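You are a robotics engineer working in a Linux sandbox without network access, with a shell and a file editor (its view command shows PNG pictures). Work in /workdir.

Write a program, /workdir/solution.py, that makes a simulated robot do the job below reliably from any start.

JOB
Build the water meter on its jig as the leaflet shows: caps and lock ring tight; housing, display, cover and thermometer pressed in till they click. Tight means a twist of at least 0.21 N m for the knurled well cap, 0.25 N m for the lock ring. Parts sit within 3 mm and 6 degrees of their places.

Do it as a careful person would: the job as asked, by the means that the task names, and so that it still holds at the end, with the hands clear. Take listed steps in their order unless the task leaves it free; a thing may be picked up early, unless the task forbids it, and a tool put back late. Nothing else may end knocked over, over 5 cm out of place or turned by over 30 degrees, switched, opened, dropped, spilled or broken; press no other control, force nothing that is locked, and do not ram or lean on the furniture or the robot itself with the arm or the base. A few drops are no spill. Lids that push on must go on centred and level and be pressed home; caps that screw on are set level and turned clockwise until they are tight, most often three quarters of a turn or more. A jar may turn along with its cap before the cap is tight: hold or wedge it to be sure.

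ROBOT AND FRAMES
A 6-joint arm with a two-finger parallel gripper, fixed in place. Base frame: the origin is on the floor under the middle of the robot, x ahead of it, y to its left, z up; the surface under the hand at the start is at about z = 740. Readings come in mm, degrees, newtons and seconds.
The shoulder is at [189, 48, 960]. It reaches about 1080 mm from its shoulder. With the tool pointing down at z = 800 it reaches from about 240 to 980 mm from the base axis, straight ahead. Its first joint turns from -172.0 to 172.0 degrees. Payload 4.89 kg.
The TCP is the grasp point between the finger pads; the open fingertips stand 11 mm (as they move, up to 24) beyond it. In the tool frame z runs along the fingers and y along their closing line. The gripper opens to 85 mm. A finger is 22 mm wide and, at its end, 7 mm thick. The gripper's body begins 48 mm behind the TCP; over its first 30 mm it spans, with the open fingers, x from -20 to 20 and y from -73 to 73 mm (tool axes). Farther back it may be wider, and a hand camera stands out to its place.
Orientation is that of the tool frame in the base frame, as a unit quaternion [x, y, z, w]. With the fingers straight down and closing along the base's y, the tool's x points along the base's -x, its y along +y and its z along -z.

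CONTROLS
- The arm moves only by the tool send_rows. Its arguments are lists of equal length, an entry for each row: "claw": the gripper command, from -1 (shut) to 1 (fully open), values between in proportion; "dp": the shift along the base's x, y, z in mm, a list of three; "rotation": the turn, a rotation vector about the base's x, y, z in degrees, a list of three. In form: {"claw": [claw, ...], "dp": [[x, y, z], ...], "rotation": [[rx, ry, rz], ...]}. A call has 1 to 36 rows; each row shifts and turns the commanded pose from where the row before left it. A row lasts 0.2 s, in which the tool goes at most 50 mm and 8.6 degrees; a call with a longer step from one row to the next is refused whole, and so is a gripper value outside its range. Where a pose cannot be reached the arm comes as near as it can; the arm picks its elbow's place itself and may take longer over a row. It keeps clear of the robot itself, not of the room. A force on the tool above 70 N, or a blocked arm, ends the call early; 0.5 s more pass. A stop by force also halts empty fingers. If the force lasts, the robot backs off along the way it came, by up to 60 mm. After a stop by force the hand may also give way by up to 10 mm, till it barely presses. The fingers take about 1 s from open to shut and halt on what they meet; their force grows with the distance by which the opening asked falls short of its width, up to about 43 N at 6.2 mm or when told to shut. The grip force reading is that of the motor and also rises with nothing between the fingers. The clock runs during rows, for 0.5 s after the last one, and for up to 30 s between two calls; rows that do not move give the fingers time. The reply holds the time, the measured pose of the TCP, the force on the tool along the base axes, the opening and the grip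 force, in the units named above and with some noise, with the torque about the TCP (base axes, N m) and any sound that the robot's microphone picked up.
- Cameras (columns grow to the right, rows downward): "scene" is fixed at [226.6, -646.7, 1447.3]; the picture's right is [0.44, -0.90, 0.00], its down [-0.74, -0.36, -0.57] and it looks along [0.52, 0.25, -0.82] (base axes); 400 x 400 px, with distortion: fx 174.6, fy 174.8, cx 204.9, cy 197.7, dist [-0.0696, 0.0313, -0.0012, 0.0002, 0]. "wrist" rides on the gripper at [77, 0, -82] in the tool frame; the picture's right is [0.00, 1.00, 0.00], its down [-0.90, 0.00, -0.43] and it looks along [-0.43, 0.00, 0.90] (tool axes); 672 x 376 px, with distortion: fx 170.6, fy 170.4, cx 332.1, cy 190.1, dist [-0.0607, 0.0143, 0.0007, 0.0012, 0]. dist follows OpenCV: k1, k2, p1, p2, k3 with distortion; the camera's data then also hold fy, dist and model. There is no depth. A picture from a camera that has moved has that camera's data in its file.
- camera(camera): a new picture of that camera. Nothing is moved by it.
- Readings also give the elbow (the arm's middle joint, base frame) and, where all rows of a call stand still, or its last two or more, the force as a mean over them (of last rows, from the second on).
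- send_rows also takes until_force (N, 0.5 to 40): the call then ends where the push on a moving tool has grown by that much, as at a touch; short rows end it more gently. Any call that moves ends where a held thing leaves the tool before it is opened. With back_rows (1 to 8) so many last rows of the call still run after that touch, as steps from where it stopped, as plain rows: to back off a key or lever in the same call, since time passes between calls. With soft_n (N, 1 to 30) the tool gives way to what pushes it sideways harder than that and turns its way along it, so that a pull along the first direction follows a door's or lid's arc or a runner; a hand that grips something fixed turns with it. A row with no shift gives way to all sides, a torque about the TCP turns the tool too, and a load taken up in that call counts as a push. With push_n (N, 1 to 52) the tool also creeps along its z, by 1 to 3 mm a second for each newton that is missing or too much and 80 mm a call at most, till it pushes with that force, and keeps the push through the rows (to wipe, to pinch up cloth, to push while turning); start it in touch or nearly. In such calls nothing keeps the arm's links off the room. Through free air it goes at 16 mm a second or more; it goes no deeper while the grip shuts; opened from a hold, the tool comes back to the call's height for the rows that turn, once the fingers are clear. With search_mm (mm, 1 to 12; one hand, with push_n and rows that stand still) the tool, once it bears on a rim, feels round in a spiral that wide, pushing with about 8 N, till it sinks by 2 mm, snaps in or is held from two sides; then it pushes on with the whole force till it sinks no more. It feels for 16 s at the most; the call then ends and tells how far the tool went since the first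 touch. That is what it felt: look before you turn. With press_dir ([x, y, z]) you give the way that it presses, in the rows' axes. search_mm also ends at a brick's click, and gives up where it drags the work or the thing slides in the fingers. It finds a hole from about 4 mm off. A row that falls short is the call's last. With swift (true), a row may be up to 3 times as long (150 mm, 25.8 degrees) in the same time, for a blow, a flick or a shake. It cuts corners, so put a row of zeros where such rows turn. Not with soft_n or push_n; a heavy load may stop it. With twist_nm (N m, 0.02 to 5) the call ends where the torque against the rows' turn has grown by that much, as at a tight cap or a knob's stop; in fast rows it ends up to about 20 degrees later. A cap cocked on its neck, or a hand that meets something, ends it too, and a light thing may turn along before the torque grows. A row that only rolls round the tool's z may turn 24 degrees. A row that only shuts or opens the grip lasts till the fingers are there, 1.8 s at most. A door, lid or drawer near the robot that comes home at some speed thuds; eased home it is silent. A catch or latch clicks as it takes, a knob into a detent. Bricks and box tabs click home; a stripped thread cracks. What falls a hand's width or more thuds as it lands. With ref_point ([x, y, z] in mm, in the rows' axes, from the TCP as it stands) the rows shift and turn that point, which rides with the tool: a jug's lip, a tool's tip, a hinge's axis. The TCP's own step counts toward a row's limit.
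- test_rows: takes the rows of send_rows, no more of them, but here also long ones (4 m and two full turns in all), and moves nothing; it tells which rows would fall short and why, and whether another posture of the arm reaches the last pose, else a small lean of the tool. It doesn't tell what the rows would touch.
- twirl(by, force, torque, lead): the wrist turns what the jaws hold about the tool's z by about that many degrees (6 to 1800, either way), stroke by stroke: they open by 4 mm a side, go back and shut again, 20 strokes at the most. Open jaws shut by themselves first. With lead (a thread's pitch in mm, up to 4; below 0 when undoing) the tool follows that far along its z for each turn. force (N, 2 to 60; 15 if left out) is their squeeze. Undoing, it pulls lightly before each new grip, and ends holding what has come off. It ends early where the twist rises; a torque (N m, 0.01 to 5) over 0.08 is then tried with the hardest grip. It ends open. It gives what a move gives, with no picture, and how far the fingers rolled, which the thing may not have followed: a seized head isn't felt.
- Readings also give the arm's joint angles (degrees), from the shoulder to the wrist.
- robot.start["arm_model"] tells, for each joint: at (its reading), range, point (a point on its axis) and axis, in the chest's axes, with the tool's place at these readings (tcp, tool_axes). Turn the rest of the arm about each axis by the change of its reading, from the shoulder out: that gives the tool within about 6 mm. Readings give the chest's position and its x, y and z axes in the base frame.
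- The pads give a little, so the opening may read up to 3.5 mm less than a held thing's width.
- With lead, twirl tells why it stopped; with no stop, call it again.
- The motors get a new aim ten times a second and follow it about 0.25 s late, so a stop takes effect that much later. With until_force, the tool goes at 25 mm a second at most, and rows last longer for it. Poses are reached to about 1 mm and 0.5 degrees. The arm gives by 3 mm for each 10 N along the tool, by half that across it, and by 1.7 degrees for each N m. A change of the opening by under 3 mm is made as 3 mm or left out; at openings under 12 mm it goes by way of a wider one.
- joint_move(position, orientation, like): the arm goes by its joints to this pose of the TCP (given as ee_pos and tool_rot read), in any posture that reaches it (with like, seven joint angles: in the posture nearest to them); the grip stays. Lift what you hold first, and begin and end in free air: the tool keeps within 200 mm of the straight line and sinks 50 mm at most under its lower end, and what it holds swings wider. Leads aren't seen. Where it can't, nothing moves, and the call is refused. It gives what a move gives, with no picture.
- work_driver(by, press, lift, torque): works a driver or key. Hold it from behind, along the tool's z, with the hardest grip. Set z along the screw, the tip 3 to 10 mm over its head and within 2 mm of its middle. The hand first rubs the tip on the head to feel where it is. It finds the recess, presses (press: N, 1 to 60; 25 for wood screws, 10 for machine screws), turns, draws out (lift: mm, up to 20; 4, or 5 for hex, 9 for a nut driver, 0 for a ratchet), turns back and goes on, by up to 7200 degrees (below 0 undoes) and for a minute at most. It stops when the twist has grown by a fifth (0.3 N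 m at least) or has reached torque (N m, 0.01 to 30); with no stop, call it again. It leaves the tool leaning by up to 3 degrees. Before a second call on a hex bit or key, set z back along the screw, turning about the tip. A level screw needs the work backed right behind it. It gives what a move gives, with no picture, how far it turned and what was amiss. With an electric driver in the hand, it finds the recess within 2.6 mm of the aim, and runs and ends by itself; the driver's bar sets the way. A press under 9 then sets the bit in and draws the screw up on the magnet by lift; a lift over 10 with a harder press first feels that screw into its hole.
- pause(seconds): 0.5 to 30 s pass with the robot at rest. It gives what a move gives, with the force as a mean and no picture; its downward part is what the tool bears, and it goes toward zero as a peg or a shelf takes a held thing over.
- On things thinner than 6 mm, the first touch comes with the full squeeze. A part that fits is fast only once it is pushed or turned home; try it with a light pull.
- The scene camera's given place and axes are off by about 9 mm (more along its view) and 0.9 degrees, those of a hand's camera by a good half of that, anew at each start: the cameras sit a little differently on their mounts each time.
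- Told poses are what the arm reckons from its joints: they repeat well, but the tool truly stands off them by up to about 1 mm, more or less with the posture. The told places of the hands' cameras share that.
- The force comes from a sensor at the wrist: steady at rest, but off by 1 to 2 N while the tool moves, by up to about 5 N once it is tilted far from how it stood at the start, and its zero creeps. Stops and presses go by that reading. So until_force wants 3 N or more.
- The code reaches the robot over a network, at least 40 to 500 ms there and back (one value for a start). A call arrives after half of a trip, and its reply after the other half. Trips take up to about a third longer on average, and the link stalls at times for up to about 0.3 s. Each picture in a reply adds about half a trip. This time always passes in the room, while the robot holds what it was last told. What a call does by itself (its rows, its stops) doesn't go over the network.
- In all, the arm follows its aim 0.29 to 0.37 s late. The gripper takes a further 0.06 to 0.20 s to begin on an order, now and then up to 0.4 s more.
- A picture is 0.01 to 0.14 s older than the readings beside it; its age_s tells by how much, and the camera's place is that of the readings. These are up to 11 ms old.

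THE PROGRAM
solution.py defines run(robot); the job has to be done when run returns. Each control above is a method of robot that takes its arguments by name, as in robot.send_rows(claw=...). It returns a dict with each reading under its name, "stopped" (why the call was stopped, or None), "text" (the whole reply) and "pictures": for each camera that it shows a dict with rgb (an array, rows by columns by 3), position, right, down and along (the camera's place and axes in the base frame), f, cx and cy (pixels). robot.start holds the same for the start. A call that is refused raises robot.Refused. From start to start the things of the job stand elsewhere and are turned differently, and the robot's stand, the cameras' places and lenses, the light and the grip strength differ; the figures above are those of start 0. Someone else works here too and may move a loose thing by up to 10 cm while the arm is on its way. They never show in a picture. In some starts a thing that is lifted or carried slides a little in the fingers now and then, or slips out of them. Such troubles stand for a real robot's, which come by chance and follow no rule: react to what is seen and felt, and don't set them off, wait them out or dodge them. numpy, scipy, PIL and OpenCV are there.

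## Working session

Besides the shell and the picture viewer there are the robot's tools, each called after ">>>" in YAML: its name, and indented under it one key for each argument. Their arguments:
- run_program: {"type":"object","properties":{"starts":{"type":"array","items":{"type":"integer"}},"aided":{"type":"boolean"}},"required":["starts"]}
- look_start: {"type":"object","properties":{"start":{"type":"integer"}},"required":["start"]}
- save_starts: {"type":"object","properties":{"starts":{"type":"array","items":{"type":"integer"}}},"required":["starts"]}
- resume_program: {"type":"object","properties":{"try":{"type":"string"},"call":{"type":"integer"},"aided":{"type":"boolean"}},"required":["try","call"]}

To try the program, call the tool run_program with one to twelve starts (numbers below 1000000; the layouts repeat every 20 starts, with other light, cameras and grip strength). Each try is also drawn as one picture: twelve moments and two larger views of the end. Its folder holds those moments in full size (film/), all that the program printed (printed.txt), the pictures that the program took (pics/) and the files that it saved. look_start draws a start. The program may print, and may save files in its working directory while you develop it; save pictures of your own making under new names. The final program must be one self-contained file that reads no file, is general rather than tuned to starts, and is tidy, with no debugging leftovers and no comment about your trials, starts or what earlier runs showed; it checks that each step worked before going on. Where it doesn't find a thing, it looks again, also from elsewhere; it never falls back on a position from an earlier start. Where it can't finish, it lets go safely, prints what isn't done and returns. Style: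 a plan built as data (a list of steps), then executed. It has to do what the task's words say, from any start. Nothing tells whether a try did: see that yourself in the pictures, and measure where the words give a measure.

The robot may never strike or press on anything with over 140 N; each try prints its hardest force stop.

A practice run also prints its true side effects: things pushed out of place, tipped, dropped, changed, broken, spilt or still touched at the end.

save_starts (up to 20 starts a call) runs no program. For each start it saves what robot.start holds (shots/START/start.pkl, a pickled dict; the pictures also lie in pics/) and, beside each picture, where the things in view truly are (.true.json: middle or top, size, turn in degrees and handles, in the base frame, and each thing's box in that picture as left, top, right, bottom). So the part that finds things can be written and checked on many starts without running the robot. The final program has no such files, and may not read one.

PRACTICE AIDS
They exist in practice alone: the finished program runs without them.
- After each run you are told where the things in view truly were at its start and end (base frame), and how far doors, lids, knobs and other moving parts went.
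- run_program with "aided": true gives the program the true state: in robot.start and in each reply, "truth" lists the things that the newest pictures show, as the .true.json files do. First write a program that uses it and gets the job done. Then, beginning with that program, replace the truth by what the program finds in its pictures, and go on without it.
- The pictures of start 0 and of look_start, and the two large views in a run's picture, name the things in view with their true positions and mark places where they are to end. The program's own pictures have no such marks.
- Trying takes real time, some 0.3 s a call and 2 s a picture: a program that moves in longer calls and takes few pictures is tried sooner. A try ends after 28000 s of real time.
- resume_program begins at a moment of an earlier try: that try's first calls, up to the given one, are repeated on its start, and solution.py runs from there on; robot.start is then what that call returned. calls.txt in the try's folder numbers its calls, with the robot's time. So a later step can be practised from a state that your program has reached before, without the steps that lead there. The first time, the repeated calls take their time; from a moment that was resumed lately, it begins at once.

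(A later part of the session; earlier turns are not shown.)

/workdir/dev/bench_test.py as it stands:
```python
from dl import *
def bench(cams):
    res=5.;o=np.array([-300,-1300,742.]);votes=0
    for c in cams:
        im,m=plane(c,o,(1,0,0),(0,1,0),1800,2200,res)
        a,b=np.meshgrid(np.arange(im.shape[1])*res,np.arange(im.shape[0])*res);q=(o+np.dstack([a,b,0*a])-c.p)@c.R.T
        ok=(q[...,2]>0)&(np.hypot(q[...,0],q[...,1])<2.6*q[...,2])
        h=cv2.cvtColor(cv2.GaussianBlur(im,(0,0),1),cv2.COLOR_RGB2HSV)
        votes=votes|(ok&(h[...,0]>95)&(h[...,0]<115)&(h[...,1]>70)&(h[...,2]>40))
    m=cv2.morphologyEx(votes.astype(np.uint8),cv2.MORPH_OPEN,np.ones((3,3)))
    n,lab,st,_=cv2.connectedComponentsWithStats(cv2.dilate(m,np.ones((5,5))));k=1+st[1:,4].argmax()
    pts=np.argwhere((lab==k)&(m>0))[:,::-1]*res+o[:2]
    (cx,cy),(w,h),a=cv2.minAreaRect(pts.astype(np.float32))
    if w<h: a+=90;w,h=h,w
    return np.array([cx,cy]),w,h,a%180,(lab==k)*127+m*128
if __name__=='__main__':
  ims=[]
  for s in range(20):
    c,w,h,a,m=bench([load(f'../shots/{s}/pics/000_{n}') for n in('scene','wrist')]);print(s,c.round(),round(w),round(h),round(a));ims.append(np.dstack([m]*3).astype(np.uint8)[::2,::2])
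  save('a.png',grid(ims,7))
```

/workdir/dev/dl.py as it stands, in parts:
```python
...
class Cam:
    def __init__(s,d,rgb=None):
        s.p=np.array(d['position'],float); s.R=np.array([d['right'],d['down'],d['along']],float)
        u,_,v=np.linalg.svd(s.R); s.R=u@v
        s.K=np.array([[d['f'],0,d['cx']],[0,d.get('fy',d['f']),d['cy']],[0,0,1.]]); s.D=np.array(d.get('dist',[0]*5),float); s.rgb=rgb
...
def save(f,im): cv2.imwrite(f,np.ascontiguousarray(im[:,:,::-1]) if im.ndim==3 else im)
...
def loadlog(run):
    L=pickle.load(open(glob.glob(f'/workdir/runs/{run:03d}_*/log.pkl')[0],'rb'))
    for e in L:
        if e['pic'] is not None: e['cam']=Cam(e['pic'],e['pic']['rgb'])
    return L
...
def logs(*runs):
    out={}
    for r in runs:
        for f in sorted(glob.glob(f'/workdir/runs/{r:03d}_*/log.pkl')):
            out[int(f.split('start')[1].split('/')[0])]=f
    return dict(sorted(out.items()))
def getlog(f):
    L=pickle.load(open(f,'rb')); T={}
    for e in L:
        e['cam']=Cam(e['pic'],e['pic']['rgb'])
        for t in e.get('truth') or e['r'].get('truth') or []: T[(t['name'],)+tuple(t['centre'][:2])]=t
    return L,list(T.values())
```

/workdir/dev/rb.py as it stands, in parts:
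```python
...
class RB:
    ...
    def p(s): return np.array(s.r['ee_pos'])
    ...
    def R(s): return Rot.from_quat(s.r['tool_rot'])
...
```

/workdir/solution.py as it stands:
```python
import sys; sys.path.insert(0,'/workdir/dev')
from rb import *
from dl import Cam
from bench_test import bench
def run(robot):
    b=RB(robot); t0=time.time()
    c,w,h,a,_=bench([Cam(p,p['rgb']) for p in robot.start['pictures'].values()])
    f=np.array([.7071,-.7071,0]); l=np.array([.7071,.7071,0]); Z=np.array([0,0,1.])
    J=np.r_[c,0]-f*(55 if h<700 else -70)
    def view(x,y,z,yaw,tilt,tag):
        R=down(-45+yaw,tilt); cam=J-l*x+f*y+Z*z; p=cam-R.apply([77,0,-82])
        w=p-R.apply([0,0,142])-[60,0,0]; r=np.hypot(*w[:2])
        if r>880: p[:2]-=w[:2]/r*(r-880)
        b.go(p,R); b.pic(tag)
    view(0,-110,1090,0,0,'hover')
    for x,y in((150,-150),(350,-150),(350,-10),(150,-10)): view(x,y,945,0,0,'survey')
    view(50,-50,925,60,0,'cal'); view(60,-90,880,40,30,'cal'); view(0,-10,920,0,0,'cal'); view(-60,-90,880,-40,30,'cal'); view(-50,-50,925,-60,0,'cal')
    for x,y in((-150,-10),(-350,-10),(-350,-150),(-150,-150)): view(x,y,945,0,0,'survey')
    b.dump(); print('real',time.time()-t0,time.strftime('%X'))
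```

View /workdir/dev/a.png

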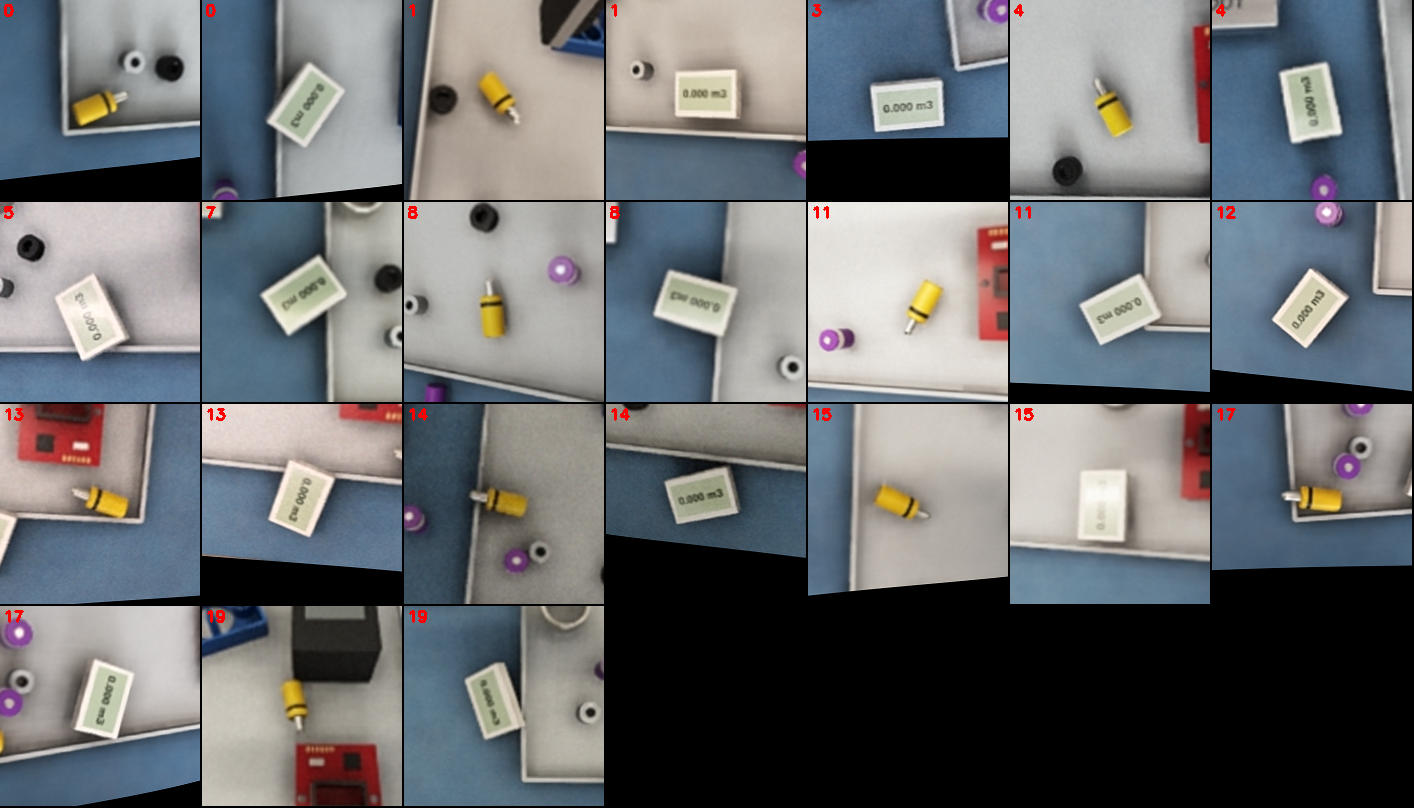

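```bash
cd /workdir/dev
cat > src/a_geometry.py <<'EOF'
"""Builds the water meter on its jig, step by step as the leaflet shows.

Every thing is a model of a few cylinders and boxes. The models are fitted to the edges in
the wrist camera's pictures, which gives the camera's true mount, the place of each part, how
it lies in the fingers and whether it sits. Units are mm, degrees and newtons.
"""
from dataclasses import dataclass, field
from functools import cached_property, lru_cache
from itertools import product
from typing import NamedTuple

import cv2
import numpy as np
from scipy.ndimage import maximum_filter
from scipy.spatial.transform import Rotation

X, Y, Z = np.eye(3)
BENCH_Z = 740.0


class Trouble(Exception):
    """A step did not work out."""


# ---------------------------------------------------------------- poses and shapes

def unit(v):
    return v / (np.linalg.norm(v, axis=-1, keepdims=True) + 1e-12)


def wrap(angle, period=360):
    return (angle + period / 2) % period - period / 2


def heading(v):
    return np.degrees(np.arctan2(v[1], v[0]))


def turn(vector):
    return Rotation.from_rotvec(vector, degrees=True).as_matrix()


def turn_of(matrix):
    return Rotation.from_matrix(matrix).as_rotvec(degrees=True)


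def angle_between(a, b):
    return np.degrees(np.arccos(np.clip(unit(a) @ unit(b), -1, 1)))


class Pose:
    """A place p and an orientation R; calling it maps points into the parent frame."""

    def __init__(self, p=(0, 0, 0), R=None, yaw=0):
        self.p = np.array(p, float)
        self.R = turn(Z * yaw) if R is None else R

    def __call__(self, points):
        return np.asarray(points) @ self.R.T + self.p

    def __matmul__(self, other):
        return Pose(self(other.p), self.R @ other.R)

    def __add__(self, shift):
        return Pose(self.p + shift, self.R)

    @cached_property
    def inverse(self):
        return Pose(-self.p @ self.R, self.R.T)

    @property
    def yaw(self):
        return heading(self.R[:, 0])

    @property
    def tilt(self):
        return angle_between(self.R[:, 2], Z)

    def turned(self, vector, about):
        return Pose(about + turn(vector) @ (self.p - about), turn(vector) @ self.R)


class Solid(NamedTuple):
    """An upright cylinder (half = radius) or box (half = half sides), perhaps hollow.

    Paints name the colours of its top and its side. `edges` tells which of its edges show
    well: t(op), b(ottom), s(ides) and the h(ole's rim).
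    """
    half: tuple
    z: tuple
    top: str = ""
    side: str = ""
    edges: str = "tbsh"
    hole: tuple = ()
    at: tuple = (0, 0)


@lru_cache(maxsize=None)
def loop(half, step):
    """Points round a circle or rectangle, with their outward normals."""
    if len(half) == 1:
        a = np.linspace(0, 2 * np.pi, max(12, int(2 * np.pi * half[0] / step)), endpoint=False)
        normals = np.c_[np.cos(a), np.sin(a), 0 * a]
        return normals * half[0], normals
    points, normals = [], []
    for k, sign in product((0, 1), (-1, 1)):
        for s in spaced(-half[1 - k], half[1 - k], step):
            normals.append(sign * (X, Y)[k])
            points.append(normals[-1] * half[k] + s * (Y, X)[k])
    return np.array(points), np.array(normals)


def spaced(low, high, step):
    count = max(1, round((high - low) / step))
    return low + (np.arange(count) + 0.5) * (high - low) / count


def inside(half, xy):
    if len(half) == 1:
        return np.linalg.norm(xy, axis=-1) < half[0]
    return (np.abs(xy) < half).all(-1)


def slab(start, way, low, high):
    way = np.where(np.abs(way) < 1e-9, 1e-9, way)
    a, b = (low - start) / way, (high - start) / way
    return np.minimum(a, b), np.maximum(a, b)


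def passage(half, start, way):
    """Where rays enter and leave an endless upright cylinder or box."""
    if len(half) == 2:
        enter, leave = slab(start, way, -np.array(half), np.array(half))
        return enter.max(1), leave.min(1)
    a, b = (way * way).sum(1) + 1e-12, (start * way).sum(1)
    root = np.sqrt(np.maximum(b * b - a * ((start * start).sum(1) - half[0] ** 2), 0))
    return (-b - root) / a, (-b + root) / a


def hidden(solids, points, eye):
    """Which points the solids hide from the eye."""
    way = unit(eye - points)
    result = np.zeros(len(points), bool)
    for solid in solids:
        start = points[:, :2] - solid.at
        enter, leave = passage(solid.half, start, way[:, :2])
        low, high = slab(points[:, 2], way[:, 2], *solid.z)
        enter, leave = np.maximum(np.maximum(enter, low), 0), np.minimum(leave, high)
        depth = leave - enter
        if solid.hole:
            hole_in, hole_out = passage(solid.hole, start, way[:, :2])
            depth -= np.maximum(np.minimum(leave, hole_out) - np.maximum(enter, hole_in), 0)
        result |= depth > 0.3
    return result


def outline(solids, eye, step):
    """Points on the edges that the eye sees, with the edges' directions."""
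    points, ways = [], []
    for solid in solids:
        middle = np.array([*solid.at, 0])
        for key, half, z in (("t", solid.half, solid.z[1]), ("b", solid.half, solid.z[0]),
                             ("h", solid.hole, solid.z[1])):
            if half and key in solid.edges:
                rim, normals = loop(half, step)
                points.append(rim + middle + Z * z)
                ways.append(normals[:, (1, 0, 2)] * (-1, 1, 0))
        if "s" not in solid.edges:
            continue
        if len(solid.half) == 2:
            feet = np.array(list(product((-1, 1), (-1, 1), (0,)))) * (*solid.half, 0)
        else:
            to_eye = (eye - middle)[:2]
            spread = np.arccos(min(1, solid.half[0] / (np.linalg.norm(to_eye) + 1e-9)))
            a = np.arctan2(to_eye[1], to_eye[0]) + np.array([-spread, spread])
            feet = np.c_[np.cos(a), np.sin(a), 0 * a] * solid.half[0]
        steep = np.linalg.norm(unit(eye - middle)[:2])
        if steep > 0.2:
            for z in spaced(*solid.z, step / steep):
                points.append(feet + middle + Z * z)
                ways.append(np.tile(Z, (len(feet), 1)))
    points, ways = np.vstack(points), np.vstack(ways)
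    seen = ~hidden(solids, points, eye)
    return points[seen], ways[seen]


@lru_cache(maxsize=None)
def skin(solids, step):
    """Points on the tops and sides of solids, with their normals and paints."""
    points, normals, paints = [], [], []
    for solid in solids:
        middle = np.array([*solid.at, 0])
        rim, outward = loop(solid.half, step)
        for z in spaced(*solid.z, step):
            points.append(rim + middle + Z * z)
            normals.append(outward)
            paints += [solid.side] * len(rim)
        inner = solid.hole[0] if solid.hole else 0
        for inset in spaced(0, min(solid.half) - min(solid.hole or (inner,)), step):
            ring = loop(tuple(h - inset for h in solid.half), step)[0]
            points.append(ring + middle + Z * solid.z[1])
            normals.append(np.tile(Z, (len(ring), 1)))
            paints += [solid.top] * len(ring)
    return np.vstack(points), np.vstack(normals), np.array(paints)


def distance(solids, points):
    """How far each point lies outside the solids (negative within)."""
    result = np.full(points.shape[:-1], np.inf)
    for solid in solids:
        xy = points[..., :2] - solid.at
        if len(solid.half) == 1:
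            sideways = np.linalg.norm(xy, axis=-1, keepdims=True) - solid.half[0]
        else:
            sideways = np.abs(xy) - solid.half
        upward = np.abs(points[..., 2:] - np.mean(solid.z)) - (solid.z[1] - solid.z[0]) / 2
        gap = np.concatenate([sideways, upward], -1)
        result = np.minimum(result, np.linalg.norm(np.maximum(gap, 0), axis=-1) + np.minimum(gap.max(-1), 0))
    return result

EOF
cat > src/b_models.py <<'EOF'

# ---------------------------------------------------------------- the things

@dataclass(frozen=True)
class Kind:
    """A kind of thing: its solids (origin under its middle), the first being its telltale top."""
    name: str
    solids: tuple
    period: int = 0             # turn after which it looks the same; 0 for a round thing
    lifts: tuple = (0, 4)       # heights over the bench at which it may stand

    @cached_property
    def height(self):
        return max(s.z[1] for s in self.solids)

    @cached_property
    def radius(self):
        return max(np.linalg.norm(s.half) + np.linalg.norm(s.at) for s in self.solids)


def both(solid):
    return solid, solid._replace(at=tuple(-np.array(solid.at)))


JIG = Kind("meter body jig", (
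    Solid((104.3, 49.5), (0, 14), "light", edges="t"),
    Solid((24.4,), (14, 62.3), "brass", "brass", "th", (21,)),
    *both(Solid((11,), (40, 52), edges="h", hole=(8.5,), at=(56, 0))),
    Solid((8,), (40, 53), edges="th", hole=(4,), at=(82, 0)),
    *both(Solid((3.5, 18), (14, 46), edges="t", at=(34, 0))),
    *both(Solid((13, 13), (14, 42), "brass", "brass", "", at=(56, 0))),
    *both(Solid((35, 12), (18, 40), "brass", edges="", at=(68, 0))),
), 360, (0,))
WHITE_TRAY = Kind("head parts tray", (
    Solid((135, 130), (0, 11), edges="t", hole=(132, 127)),
    Solid((132, 127), (0, 4), "light", edges="")), 180, (0,))
DARK_TRAY = Kind("wet parts tray", (
    Solid((135, 130), (0, 11), edges="t", hole=(132, 127)),
    Solid((132, 127), (0, 4), "dark", edges="")), 180, (0,))
HOLDER = Kind("thermometer holder", (Solid((7,), (0, 13), "grey", "grey", hole=(3.5,)),), lifts=(4,))
LEAFLET = Kind("leaflet", (Solid((215, 152), (-3, 0), "light", edges="t", at=(0, 152)),), 360)

STRAINER = Kind("mesh strainer", (Solid((7.5,), (0, 37.5), "grey", "dark", "ts"),))
CARTRIDGE = Kind("non-return cartridge", (
    Solid((7.4,), (27, 38), "blue", "blue"), Solid((7.4,), (0, 27), "", "grey", "bs")))
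CAP = Kind("knurled well cap", (Solid((15.1,), (0, 22.4), "brass", "brass"),))
CHAMBER = Kind("measuring chamber", (Solid((19.4,), (0, 38), "light", "grey", hole=(16.3,)),))
IMPELLER = Kind("impeller", (
    Solid((5.5,), (0, 45), "orange", "orange", "ts"), Solid((3.3,), (45, 53), "orange", "orange", "s"),
    Solid((15,), (0, 16), edges="")))
SEAL = Kind("bowl seal", (Solid((24.9,), (0, 5), "green", "green", hole=(20,)),), lifts=(0, 4, 10))
MAGNET = Kind("drive magnet", (Solid((9,), (0, 9), "dark", "dark", hole=(4.6,)),))
BELL = Kind("sealing bell", (
    Solid((13,), (12, 30.5), "grey", "grey", "ts"), Solid((25,), (0, 4), "grey", "grey"),
    Solid((21,), (4, 12), "grey", "grey", "t")))
LOCK_RING = Kind("lock ring", (Solid((29.3,), (0, 24), "brass", "brass", hole=(22.5,)),))
SHIELD = Kind("shield ring", (Solid((16.7,), (0, 12.3), "grey", "grey", hole=(14.5,)),))
HOUSING = Kind("head housing", (
    Solid((29, 39), (0, 16.4), "blue", "blue", hole=(26.5, 36.5)),
    Solid((26.5, 36.5), (0, 3), edges="h", hole=(18,)),
    *both(Solid((10,), (3, 14), "blue", edges="th", hole=(8,), at=(0, 27))),
    *both(Solid((3,), (3, 31), "", "blue", "s", at=(21.5, 0))),
    *both(Solid((1.8,), (31, 38), edges="", at=(21.5, 0)))), 180)
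CELL = Kind("lithium cell", (
    Solid((7,), (19, 24), "purple", "purple"), Solid((7,), (14, 19), "", "grey", "bs"),
    Solid((7,), (0, 14), "", "purple", "bs")))
BOARD = Kind("meter circuit board", (
    Solid((25.4, 34), (0, 2), "red", edges="t"),
    Solid((16, 8.7), (2, 11), "dark", "dark", hole=(13.5, 6.2))), 180, (0, 4, 14))
DISPLAY = Kind("display block", (
    Solid((22, 15), (9, 17), "pale", "grey"), Solid((13, 5.5), (0, 9), edges="")), 180)
COVER = Kind("head cover", (
    Solid((29, 39), (0, 40), "dark", "dark", "tbs"), Solid((19.7, 12.8), (40, 40.1), edges="t")), 180)
THERMOMETER = Kind("plug-in thermometer", (
    Solid((7,), (20, 38), "yellow", "yellow"), Solid((7,), (17, 20), "", "dark", "bs"),
    Solid((7,), (12, 17), "", "yellow", "bs"), Solid((3,), (0, 12), "", "grey", "s")))


def tip_depth(width):
    """How far the fingertips stand beyond the TCP; the linkage swings them out as they shut."""
    return 24.5 - 57 + np.sqrt(57 ** 2 - (width / 2 - 5.5) ** 2)


def hand_solids(width):
    """The gripper and its camera in the tool frame, whose z runs along the fingers."""
    tip, gap = tip_depth(width), width / 2
    return (*both(Solid((11, 3.75), (tip - 38, tip), at=(0, gap + 3.75))),
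            *both(Solid((11, 7), (tip - 38, tip - 17), at=(0, gap + 7))),
            *both(Solid((19, 15), (tip - 75, tip - 38), at=(0, gap + 14))),
            Solid((20, gap + 31), (-80, -48)),
            Solid((45,), (-230, -70)),
            Solid((22, 45), (-110, -72), at=(77, 0)))

EOF
cat > src/c_vision.py <<'EOF'

# ---------------------------------------------------------------- pictures

# Colour names as ranges of hue (degrees), saturation and brightness.
PAINTS = {
    "brass": ((15, 60), (0.2, 1), (0.1, 1)), "orange": ((0, 28), (0.55, 1), (0.25, 1)),
    "red": ((-25, 12), (0.3, 1), (0.2, 1)), "yellow": ((38, 68), (0.45, 1), (0.3, 1)),
    "green": ((105, 165), (0.3, 1), (0.15, 1)), "blue": ((208, 242), (0.55, 1), (0.15, 1)),
    "purple": ((255, 320), (0.2, 1), (0.15, 1)), "pale": ((0, 360), (0, 0.3), (0.5, 1)),
    "light": ((0, 360), (0, 0.25), (0.4, 1)), "grey": ((0, 360), (0, 0.33), (0.15, 1)),
    "dark": ((0, 360), (0, 1), (0, 0.4)), "mat": ((190, 230), (0.27, 1), (0.15, 1)),
}


class Slack(NamedTuple):
    """How far a fit may plausibly shift and turn a pose, along its frame's axes."""
    shift: tuple
    turn: tuple
    axes: np.ndarray = np.eye(3)


STANDING = Slack((5, 5, 0), (0, 0, 10))
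LOOSE = Slack((5, 5, 3), (15, 15, 15))


class Camera:
    """The correction to a camera's told pose, shared by all its pictures."""

    def __init__(self):
        self.mount = Pose()


class View:
    """One picture, with the hand's pose and opening if the fingers show in it."""

    def __init__(self, picture, camera, hand=None, width=85):
        axes = np.array([picture["right"], picture["down"], picture["along"]], float).T
        self.told = Pose(picture["position"], Rotation.from_matrix(axes).as_matrix())
        self.focal = np.array([picture["f"], picture.get("fy", picture["f"])])
        self.centre = np.array([picture["cx"], picture["cy"]])
        self.dist = picture.get("dist", np.zeros(5))
        self.camera, self.hand, self.width = camera, hand, width
        self.rgb = cv2.GaussianBlur(np.asarray(picture["rgb"], np.float32) / 255, (0, 0), 0.6)
        self.paints = {}

    @property
    def pose(self):
        return self.told @ self.camera.mount

    def project(self, points):
        q = self.pose.inverse(points)
        xy = q[..., :2] / np.maximum(q[..., 2:], 1e-3)
        x, y = xy[..., 0], xy[..., 1]
        r2 = x * x + y * y
        k1, k2, p1, p2, k3 = self.dist
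        radial = 1 + r2 * (k1 + r2 * (k2 + r2 * k3))
        bent = np.stack([x * radial + 2 * p1 * x * y + p2 * (r2 + 2 * x * x),
                         y * radial + 2 * p2 * x * y + p1 * (r2 + 2 * y * y)], -1)
        return np.where(r2[..., None] < 6, bent * self.focal + self.centre, -99)

    def sample(self, image, pixels, how=cv2.INTER_LINEAR):
        pixels = np.asarray(pixels, np.float32)
        if pixels.ndim == 2:
            return self.sample(image, pixels[:, None], how)[:, 0]
        return cv2.remap(image, pixels, None, how)

    @cached_property
    def clear(self):
        """One where the picture shows the room, zero on the hand and along the border."""
        mask = np.zeros(self.rgb.shape[:2], np.uint8)
        mask[3:-3, 3:-3] = 1
        for solid in hand_solids(self.width)[:-2] if self.hand else ():
            pixels = self.project(self.hand(skin((solid,), 4)[0]))
            if (pixels[:, 0] > -99).any():
                hull = cv2.convexHull(pixels[pixels[:, 0] > -99].astype(np.int32))
                cv2.fillPoly(mask, [hull], 0)
                cv2.polylines(mask, [hull], True, 0, 6)
        return mask.astype(np.float32)

    @cached_property
    def grain(self):
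        """The usual difference between neighbouring pixels."""
        return 0.004 + np.median(np.linalg.norm(np.diff(self.rgb[:200], axis=1), axis=2))

    def shows(self, points):
        return self.sample(self.clear, self.project(points)) > 0.99

    def paint(self, name):
        """For each pixel, how well (0 to 1) it has the named colour."""
        if name not in self.paints:
            hue, saturation, value = cv2.split(cv2.cvtColor(self.rgb, cv2.COLOR_RGB2HSV))
            hues, saturations, values = PAINTS[name]
            misses = [(np.abs(wrap(hue - np.mean(hues))) - (hues[1] - hues[0]) / 2) / 10,
                      (saturations[0] - saturation) / 0.1, (saturation - saturations[1]) / 0.1,
                      (values[0] - value) / 0.1, (value - values[1]) / 0.1]
            self.paints[name] = np.clip(1 - np.max(misses, 0), 0, 1).astype(np.float32)
        return self.paints[name]

    def edges(self, kind, pose, span, cover=()):
        """Looks up to `span` pixels to both sides of the model's edges for the picture's.

        Gives the edge points, each one's movement in the picture per mm, the offset of the edge
        found, and how distinct that is. `cover` lists (solids, pose) that may be in front.
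        """
        eye = pose.inverse(self.pose.p)
        step = max(np.linalg.norm(eye) / 90, kind.radius / 25)
        points, ways = outline(kind.solids, eye, round(step * 2) / 2)
        points, ways = pose(points), ways @ pose.R.T
        seen = self.shows(points) if len(points) else np.zeros(0, bool)
        for solids, place in cover:
            seen &= ~hidden(solids, place.inverse(points), place.inverse(self.pose.p))
        points, ways = points[seen], ways[seen]
        if not len(points):
            return points, points, np.zeros(0), np.zeros(0)
        pixels = self.project(points)
        slopes = self.project(points[:, None] + 0.1 * np.eye(3)) - pixels[:, None]
        along = unit(np.einsum("nk,nkj->nj", ways, slopes))
        across = along[:, ::-1] * (-1, 1)
        stops = np.arange(-span - 1, span + 1.01, 0.5)
        lines = pixels[:, None] + stops[:, None] * across[:, None]
        left, middle, right = (self.sample(self.rgb, lines + s * along[:, None], cv2.INTER_CUBIC)
                               for s in (-1, 0, 1))
        profile = (left + 2 * middle + right) / 4
        rise = np.linalg.norm(profile[:, 2:] - profile[:, :-2], axis=2)
        drift = np.linalg.norm(right - left, axis=2)[:, 2:-2] / 2
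        before, peak, after = rise[:, :-2], rise[:, 1:-1], rise[:, 2:]
        offsets = stops[2:-2] + 0.25 * (before - after) / np.minimum(before - 2 * peak + after, -1e-9)
        quality = np.maximum(peak ** 2 - drift ** 2, 0) / (peak ** 2 + drift ** 2 + (2.5 * self.grain) ** 2)
        quality *= (peak >= before) & (peak >= after)
        merit = quality * peak ** 0.3 * np.exp(-0.5 * (stops[2:-2] / span) ** 2)
        best = np.arange(len(points)), merit.argmax(1)
        return (points, 10 * np.einsum("nkj,nj->nk", slopes, across),
                np.clip(offsets[best], -span - 1, span + 1), quality[best])

    def colour_match(self, kind, pose, cover=()):
        """For the model's painted points in sight, how well the picture has their colour."""
        points, normals, paints = skin(kind.solids, max(2, round(kind.radius / 6)))
        eye = pose.inverse(self.pose.p)
        facing = (unit(eye - points) * normals).sum(1)
        seen = (paints != "") & (facing > 0.25) & ~hidden(kind.solids, points + 0.2 * normals, eye)
        points = pose(points)
        seen &= self.shows(points)
        for solids, place in cover:
            seen &= ~hidden(solids, place.inverse(points), place.inverse(self.pose.p))
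        return np.concatenate([self.sample(self.paint(name), self.project(points[seen & (paints == name)]))
                               for name in set(paints[seen])] + [np.zeros(0)])


# ---------------------------------------------------------------- fitting models

def robust_solve(jacobian, offsets, quality, sigma, drift, softness):
    """The step that best meets the offsets, given a prior that `drift` is within `sigma`."""
    prior = 1 / np.maximum(sigma, 1e-4) ** 2
    step = np.zeros(len(prior))
    for _ in range(5):
        weight = 3 * quality / (1 + ((offsets - jacobian @ step) / softness) ** 2)
        step = np.linalg.solve((jacobian.T * weight) @ jacobian + np.diag(prior),
                               jacobian.T @ (weight * offsets) - prior * drift)
    return step


def twist_rows(points, slopes, about, axes):
    return np.c_[slopes @ axes, np.radians(np.cross(points - about, slopes)) @ axes]


def fit(kind, pose, views, slack, spans=(3, 2, 1.5, 1), cover=()):
    """Moves a pose until the model's edges lie on those of the pictures."""
    drift = np.zeros(6)
    for span in spans:
        points, slopes, offsets, quality = map(
            np.concatenate, zip(*(view.edges(kind, pose, span, cover) for view in views)))
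        middle = pose(Z * kind.height / 2)
        step = robust_solve(twist_rows(points, slopes, middle, slack.axes), offsets, quality,
                            np.r_[slack.shift, slack.turn], drift, span / 3)
        pose = pose.turned(slack.axes @ step[3:], middle) + slack.axes @ step[:3]
        drift += step
    return pose


def match(kind, pose, views, cover=()):
    """How well (0 to 1) the pictures bear out this pose, by edges and by colours."""
    _, _, offsets, quality = map(np.concatenate, zip(*(v.edges(kind, pose, 1.5, cover) for v in views)))
    colours = np.concatenate([view.colour_match(kind, pose, cover) for view in views])
    if len(offsets) < 10 or len(colours) < 3:
        return 0.0
    return float(np.mean(quality * np.exp(-0.5 * (offsets / 0.7) ** 2)) * colours.mean())


def calibrate(camera, things, views, spans):
    """Fits the camera's mount together with the poses of (kind, pose) pairs, which it returns."""
    kinds, poses = [list(column) for column in zip(*things)]
    sigma = np.r_[4, 4, 4, 0.6, 0.6, 0.6, np.tile((9, 9, 1, 0, 0, 9), len(kinds))]
    drift = np.r_[camera.mount.p, turn_of(camera.mount.R), np.zeros(6 * len(kinds))]
    for span in spans:
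        rows = []
        for (k, kind), view in product(enumerate(kinds), views):
            points, slopes, offsets, quality = view.edges(kind, poses[k], span)
            jacobian = np.zeros((len(points), len(sigma)))
            jacobian[:, :6] = -twist_rows(points, slopes, view.pose.p, view.pose.R)
            jacobian[:, 6 * k + 6:6 * k + 12] = twist_rows(points, slopes, poses[k].p, np.eye(3))
            rows.append((jacobian, offsets, quality))
        step = robust_solve(*map(np.concatenate, zip(*rows)), sigma, drift, span / 3)
        drift += step
        camera.mount = camera.mount @ Pose(step[:3], turn(step[3:6]))
        poses = [pose.turned(s[3:], pose.p) + s[:3] for pose, s in zip(poses, step[6:].reshape(-1, 6))]
    return poses


def level_grid(frame, half, step):
    xs, ys = (np.arange(-h, h + step / 2, step) for h in half)
    return frame(np.dstack([*np.meshgrid(xs, ys), np.zeros((len(ys), len(xs)))]))


def face_kernels(solid, yaw, step):
    """Correlation kernels for a solid's top: its rim's directions (doubled angles) and its face."""
    reach = int(np.linalg.norm(solid.half) / step) + 2
    xy = level_grid(Pose(yaw=-yaw), (reach * step,) * 2, step)[..., :2]
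    face = inside(solid.half, xy) & ~(inside(solid.hole, xy) if solid.hole else False)
    rim = np.zeros(face.shape, complex)
    for half in filter(None, (solid.half, solid.hole if "h" in solid.edges else ())):
        points, normals = (a @ turn(Z * yaw).T for a in loop(half, step / 2))
        columns, rows = np.round(points[:, :2] / step + reach).astype(int).T
        np.add.at(rim, (rows, columns), (normals[:, 0] + 1j * normals[:, 1]) ** 2)
    rim /= np.abs(rim).sum()
    return [k.astype(np.float32) for k in (rim.real, rim.imag, face / face.sum())]


def propose(solid, views, frame, half, yaws, count, step=1.5, rim_share=1.0):
    """The likeliest poses, within `half` of a level frame, for a solid's top to be seen at."""
    grid = level_grid(frame + Z * solid.z[1], half, step)
    layers, total = np.zeros((3, *grid.shape[:2]), np.float32), 1e-9
    for view in views:
        pixels = view.project(grid)
        to_eye = view.pose.p - grid
        weight = cv2.erode(view.sample(view.clear, pixels), np.ones((3, 3)))
        weight *= (100 * unit(to_eye)[..., 2] / np.linalg.norm(to_eye, axis=2)) ** 3
        flat = view.sample(view.rgb, pixels)
        gx, gy = (cv2.Sobel(flat, cv2.CV_32F, *d) / 8 for d in ((1, 0), (0, 1)))
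        power = (gx * gx + gy * gy).sum(2) + (2 * view.grain) ** 2
        layers += weight * np.array([(gx * gx - gy * gy).sum(2) / power, 2 * (gx * gy).sum(2) / power,
                                     view.sample(view.paint(solid.top), pixels)])
        total += weight
    layers /= total
    scores = []
    for yaw in yaws:
        a, b, colour = (cv2.filter2D(layer, -1, kernel, borderType=cv2.BORDER_CONSTANT)
                        for layer, kernel in zip(layers, face_kernels(solid, yaw, step)))
        scores.append(colour * (1 - rim_share + rim_share * (a + b)))
    best, which = np.max(scores, 0), np.argmax(scores, 0)
    peaks = np.argwhere((best == maximum_filter(best, 7)) & (best > 0.05))
    peaks = peaks[np.argsort(-best[tuple(peaks.T)])[:count]]
    return [Pose(grid[i, j] - Z * solid.z[1], yaw=frame.yaw + yaws[which[i, j]]) for i, j in peaks]

EOF
cat > build.sh <<'EOF'
cd /workdir/dev; cat src/*.py > S.py
EOF
sh build.sh; cat > vt.py <<'EOF'
import S, dl, numpy as np, cv2, pickle
from S import *
np.set_printoptions(precision=2,suppress=True,linewidth=170)
MOUNT=Pose((77,0,-82),Rotation.from_matrix(np.array([[0,1,0],[-.9028,0,-.43],[-.43,0,.9028]]).T).as_matrix())
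def mkviews(L,cam):
    out=[]
    for e in L:
        v=View(e['pic'],cam,None,e['r']['width']); v.hand=v.told@MOUNT.inverse; v.tag=e['tag']; v.raw=e['pic']['rgb']; out.append(v)
    return out
def crop(v,P,size,res,things=(),up=(.7,-.7,.3),raw=True):
    P=np.array(P,float);d=unit(P-v.pose.p);u=unit(np.cross(d,up));w=np.cross(d,u)
    a,b=np.meshgrid(np.arange(-size/2,size/2,res),np.arange(-size/2,size/2,res))
    im=v.sample(v.raw if hasattr(v,'raw') else (v.rgb*255).astype(np.uint8),v.project(P+a[...,None]*u+b[...,None]*w),cv2.INTER_CUBIC).copy()
    for kind,pose in things:
        pts=pose(outline(kind.solids,pose.inverse(v.pose.p),1.5)[0]);r=pts-v.pose.p;q=v.pose.p+r*(((P-v.pose.p)@d)/(r@d))[:,None]-P
        for x,y in zip((q@u+size/2)/res,(q@w+size/2)/res):
            if 0<=x<im.shape[1]-1 and 0<=y<im.shape[0]-1: im[int(y+.5),int(x+.5)]=(0,255,0) if kind.solids[0].top!='green' else (255,0,255)
    return im
def label(im,s): cv2.putText(im,str(s),(3,14),0,.45,(255,60,60),1,cv2.LINE_AA);return im
EOF
cat > t1.py <<'EOF'
from vt import *
L=dl.loadlog(6)[1:];cam=Camera();cam.mount=Pose((-3.1,-1.1,-1.7),turn((-0.3,0.4,0.03)));V=mkviews(L,cam)
P=dict(bell=(BELL,812.8,-224.3,744,0),strainer=(STRAINER,855,-152.7,744,0),chamber=(CHAMBER,774.8,-156,744,0),cart=(CARTRIDGE,863,-102.3,744,0),impeller=(IMPELLER,812,-60,744,0),cap=(CAP,748,-20,744,0),seal=(SEAL,799.5,41,750,0),lock=(LOCK_RING,684,-97,744,0),magnet=(MAGNET,542.2,-398.2,740,0),display=(DISPLAY,471,-406.7,744,-2),shield=(SHIELD,424.5,-465,744,0),board=(BOARD,333.8,-507,754,-135),cover=(COVER,422.2,-595.7,744,-135),housing=(HOUSING,503,-519.3,744,-152))
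ims=[]
for n,(k,x,y,z,yaw) in P.items():
    vs=[v for v in V if v.tag==n];p=fit(k,Pose((x,y,z),yaw=yaw),vs,STANDING);print(n,p.p,round(match(k,p,vs),2))
    if n in('bell','impeller','cart','board','housing','display'): ims+=[crop(v,p(Z*k.height/2),2.4*max(k.radius,k.height/2),2.4*max(k.radius,k.height/2)/380,[(k,p)]) for v in vs]
dl.save('a.png',dl.grid(ims,4))
v=V[0];im=v.raw.copy();im[v.clear<.5,0]=120
j=Pose((667.3,-336.2,740),yaw=-135)
dl.save('b.png',dl.grid([im]+[crop(V[k],j(Z*45),220,.33,[(JIG,j)])[150:526] for k in (2,3,8)],2))
EOF
python3 t1.py
```

```text
bell [ 812.85 -224.8   744.  ] 0.45
strainer [ 854.56 -152.47  744.  ] 0.67
chamber [ 774.87 -156.04  744.  ] 0.73
cart [ 863.05 -102.06  744.  ] 0.68
impeller [811.52 -60.25 744.  ] 0.41
cap [747.89 -20.1  744.  ] 0.71
seal [799.51  41.13 750.  ] 0.77
lock [683.99 -96.91 744.  ] 0.79
magnet [ 542.3  -398.25  740.  ] 0.7
display [ 471.17 -406.74  744.  ] 0.83
shield [ 424.62 -465.02  744.  ] 0.67
board [ 333.93 -507.1   754.  ] 0.67
cover [ 422.28 -595.74  744.  ] 0.6
housing [ 503.01 -519.3   744.  ] 0.56
```

View /workdir/dev/a.png

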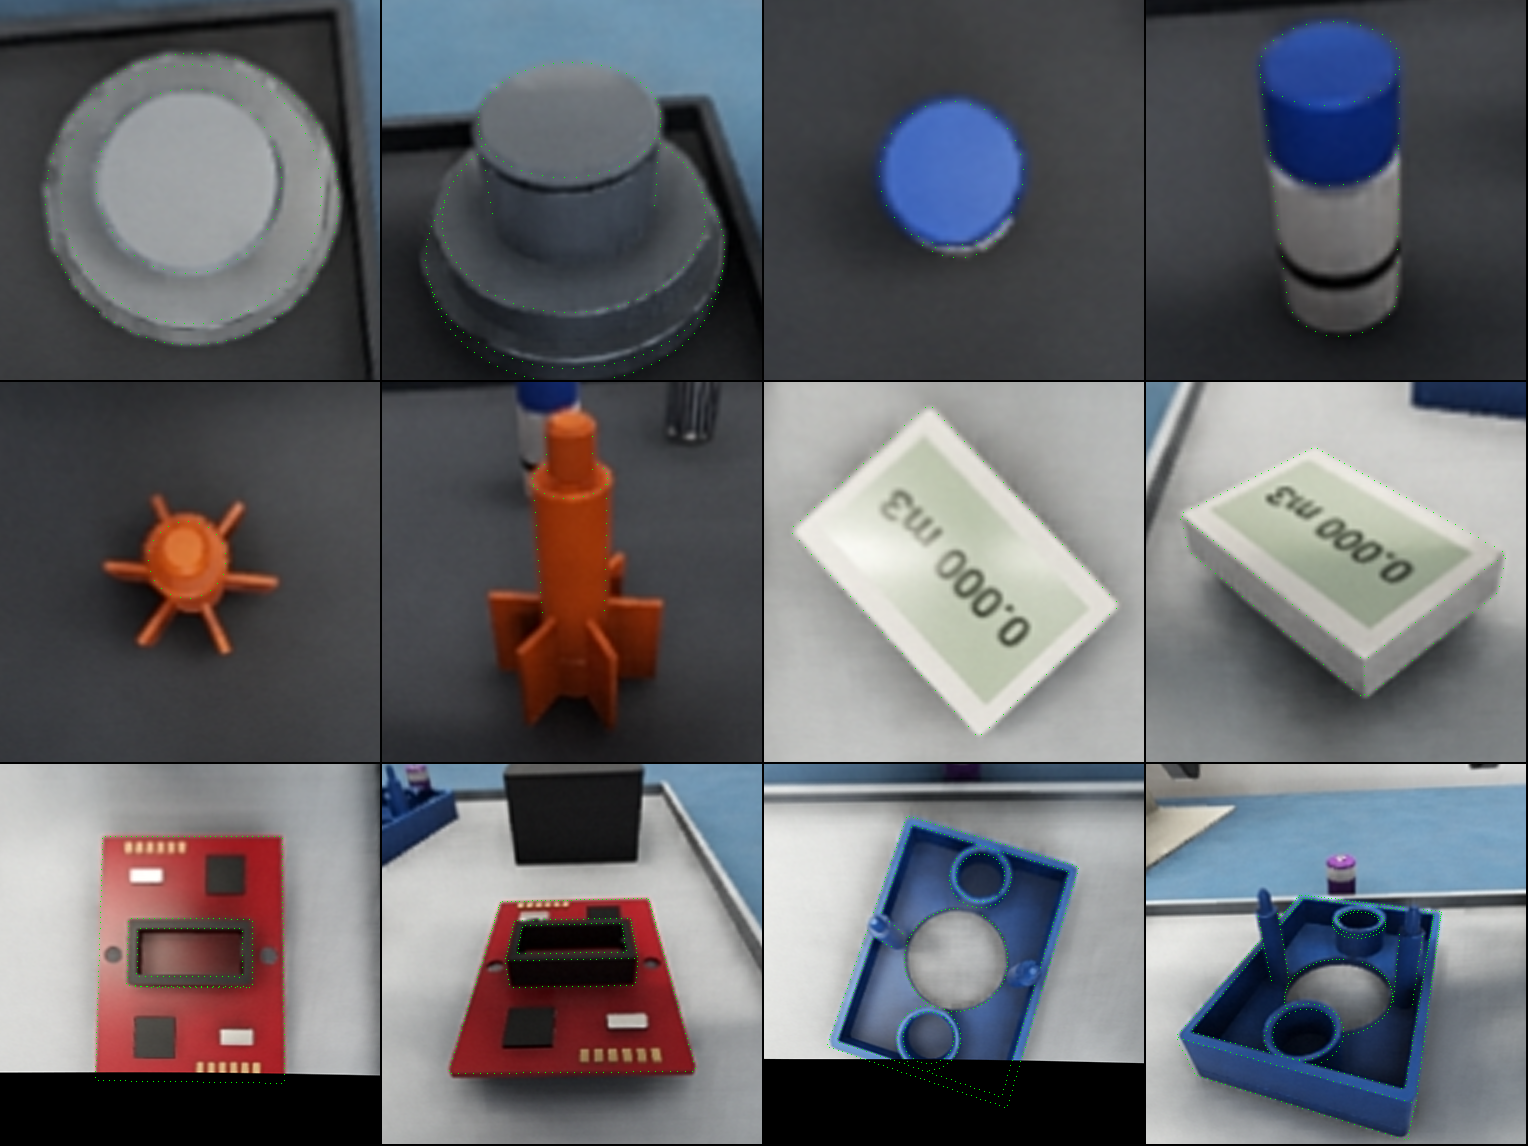

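View /workdir/dev/b.png

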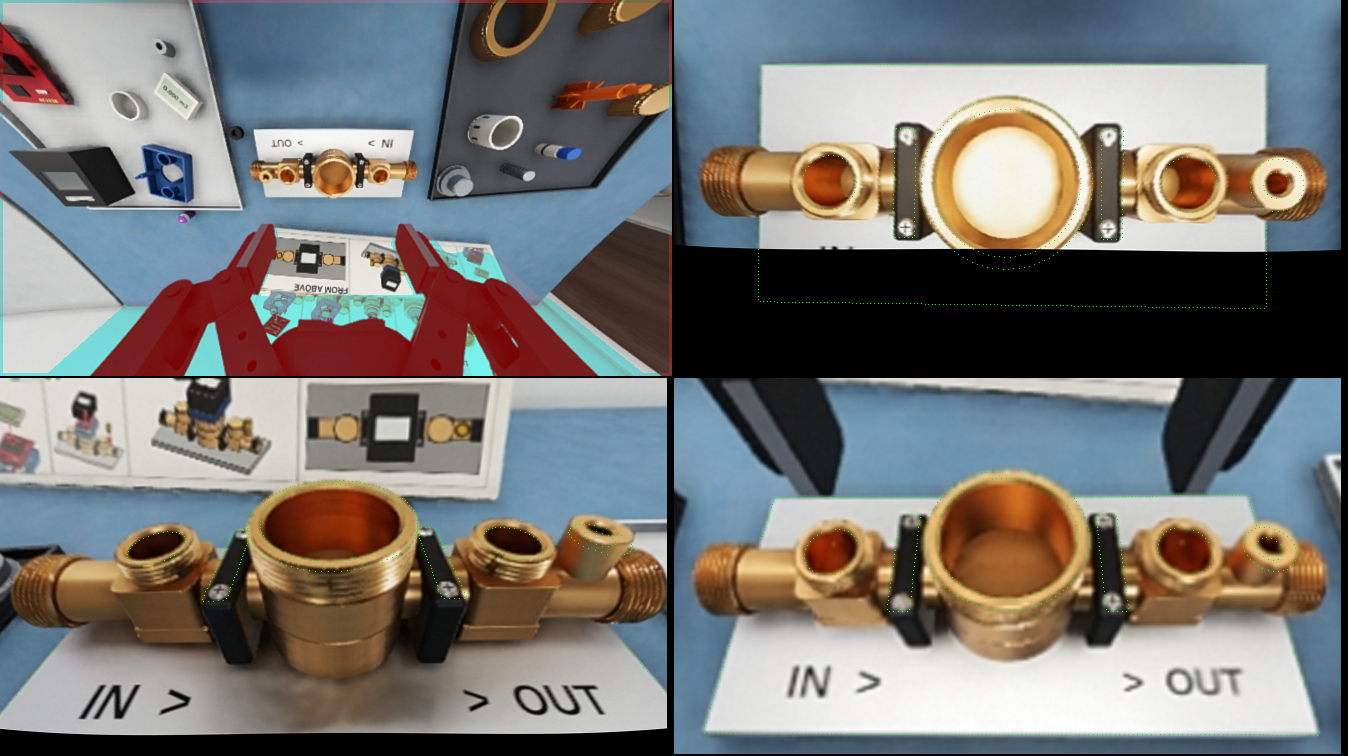

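```bash
cd /workdir/dev; cat > tune.py <<'EOF'
from vt import *
def escore(k,p,vs):
    _,_,o,q=map(np.concatenate,zip(*(v.edges(k,p,1.5) for v in vs)));return np.mean(q*np.exp(-0.5*(o/0.45)**2))
def tune(name,build,x,pose,vs,slack=STANDING):
    x=np.array(x,float);mk=lambda x:Kind(name,tuple(build(*map(float,x))))
    for st in (1,0.5,0.25,0.12):
        for rep in range(2):
            pose=fit(mk(x),pose,vs,slack,(1.5,1));best=escore(mk(x),pose,vs)
            for i in range(len(x)):
                for d in (st,-st,2*st,-2*st):
                    y=x.copy();y[i]+=d;s=escore(mk(y),pose,vs)
                    if s>best: best,x=s,y
    print(name,x,round(best,2),pose.p,round(pose.yaw,1),round(pose.tilt,1));return mk(x),pose
if __name__=='__main__':
    L=dl.loadlog(6)[1:];cam=Camera();cam.mount=Pose((-3.1,-1.1,-1.7),turn((-0.3,0.4,0.03)));V=mkviews(L,cam);T=lambda n:[v for v in V if v.tag==n]
    tune('bell',lambda r,h,R,z1,z0,r0:(Solid((r,),(z1,h),edges='tsb'),Solid((R,),(z0,z1)),Solid((r0,),(0,z0),edges='b')),[13,30.5,24.5,11,3,22],Pose((812.8,-224.3,744)),T('bell'))
    tune('imp',lambda r,h,r2,h2:(Solid((r,),(12,h),edges='ts'),Solid((r2,),(h,h2),edges='s')),[5.7,45,3.3,52],Pose((811.5,-60.2,744)),T('impeller'))
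    tune('cart',lambda r,h,z,b0,b1:(Solid((r,),(z,h)),Solid((r,),(b1,z),edges='bs'),Solid((r,),(b0,b1),edges='b'),Solid((r,),(0,b0),edges='bs')),[7.4,38,26,8,10],Pose((863,-102,744)),T('cart'))
    tune('housing',lambda h,a,b,f,r,ph,pr,pi,py,px,q,qh:(Solid((29,39),(0,h),hole=(a,b)),Solid((a,b),(0,f),edges='h',hole=(r,)),*both(Solid((pr,),(f,ph),edges='th',hole=(pi,),at=(0,py))),*both(Solid((q,),(f,qh),edges='ts',at=(px,0)))),[16.4,26.5,36.5,3,18,14,10,8,27,21.5,3,30],Pose((503,-519.3,744),yaw=-152),T('housing'))
    tune('board',lambda h,a,b,c,d,s,hx,hr:(Solid((25.4,34),(0,h),edges='t'),Solid((a,b),(h,s),hole=(c,d)),*both(Solid((hr,),(h,h+.01),edges='t',at=(hx,0)))),[2,16,8.7,13.5,6.2,11,21.5,2.4],Pose((333.9,-507.1,754),yaw=-135),T('board'))
    tune('disp',lambda z,a,b:(Solid((22,15),(z,17)),Solid((a,b),(17,17.01),edges='t')),[9,19,11],Pose((471.2,-406.7,744),yaw=-2),T('display'))
    tune('cell',lambda r,h,a,b:(Solid((r,),(a,h)),Solid((r,),(b,a),edges='bs'),Solid((r,),(0,b),edges='bs')),[7,24,19,14],Pose((395.5,-328,740)),T('therm')+T('display'))
    d=np.array([np.cos(np.radians(112-90+0)),np.sin(np.radians(22)),0])
    v=T('therm');ps=[Pose((364,-356,747),turn(Z*a)@turn(Y*90))@Pose(-Z*19) for a in range(0,360,10)]
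    p=max((fit(THERMOMETER,p,v,LOOSE,(5,3,2)) for p in ps),key=lambda p:match(THERMOMETER,p,v))
    k,p=tune('therm',lambda r,a,b,c,q,h:(Solid((r,),(a,h)),Solid((r,),(b,a),edges='bs'),Solid((r,),(c,b),edges='bs'),Solid((q,),(0,c),edges='sb')),[7,20,17,12,3,38],p,v,LOOSE);print(p(Z*19))
    ims=[crop(u,p(Z*19),60,.2,[(k,p)]) for u in v]
    k,p=tune('jig',lambda a,b,h,R,r,H,wx,wz,wr,sx,sz,sr,sR,cx,ca,cb,cz:(Solid((a,b),(0,h),edges='t'),Solid((R,),(14,H),edges='th',hole=(r,)),*both(Solid((11,),(40,wz),edges='h',hole=(wr,),at=(wx,0))),Solid((sR,),(40,sz),edges='th',hole=(sr,),at=(sx,0)),*both(Solid((ca,cb),(14,cz),edges='t',at=(cx,0))),*JIG.solids[7:]),[104.3,49.5,14,24.4,21,62.3,56,52,8.5,82,55,3.8,7.5,33,3.5,18,44],Pose((667.3,-336.2,740),yaw=-135),T('jig'))
    v=T('display')+T('magnet')+T('shield')+T('therm');h=propose(HOLDER.solids[0],v,Pose((420,-380,744)),(60,60),[0],1)[0]
    k2,h=tune('holder',lambda r,h,q:(Solid((r,),(0,h),hole=(q,)),),[7,13,3.5],h,v)
    ims+=[crop(V[i],p((70,0,50)),70,.233,[(k,p)]) for i in (11,12)]
    dl.save('a.png',dl.grid(ims,4))
EOF
time python3 tune.py
```

```text
bell [12.88 31.11 23.5  13.37  5.75 20.12] 0.46 [ 812.3  -224.37  744.  ] -0.2 0.0
imp [ 5.7  46.62  6.68 47.76] 0.59 [809.46 -58.6  744.  ] 0.2 0.0
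cart [ 7.4  37.5  26.5   8.88  8.88] 0.65 [ 863.23 -102.2   744.  ] 0.7 0.0
housing [16.15 26.5  36.5   4.02 17.49 15.5   7.75  7.75 27.5  21.75  3.37 30.99] 0.67 [ 503.05 -519.33  744.  ] -152.3 0.0
board [ 2.   15.88  8.58 13.5   5.83 11.   21.5   2.28] 0.78 [ 333.99 -507.16  754.  ] -135.1 0.0
disp [ 8.75 18.75 11.  ] 0.73 [ 471.26 -406.83  744.  ] -1.8 0.0
cell [ 7.   24.   22.5  16.37] 0.56 [ 395.15 -328.14  740.  ] 0.1 0.0
therm [ 7.   19.88 17.12 13.63  2.   38.5 ] 0.56 [ 344.39 -363.78  747.73] -122.0 90.7
[ 362.02 -356.71  747.5 ]
jig [104.3   49.5   13.75  24.28  21.    62.42  56.    52.12   8.26  81.01  56.24   3.92   7.87  33.     4.74  19.75  44.27] 0.64 [ 667.44 -336.2   740.  ] -135.1 0.0
holder [ 7.   13.    3.38] 0.63 [ 433.82 -373.46  744.  ] 0.2 0.0
real	0m47.270s
user	0m47.071s
sys	0m0.310s
```

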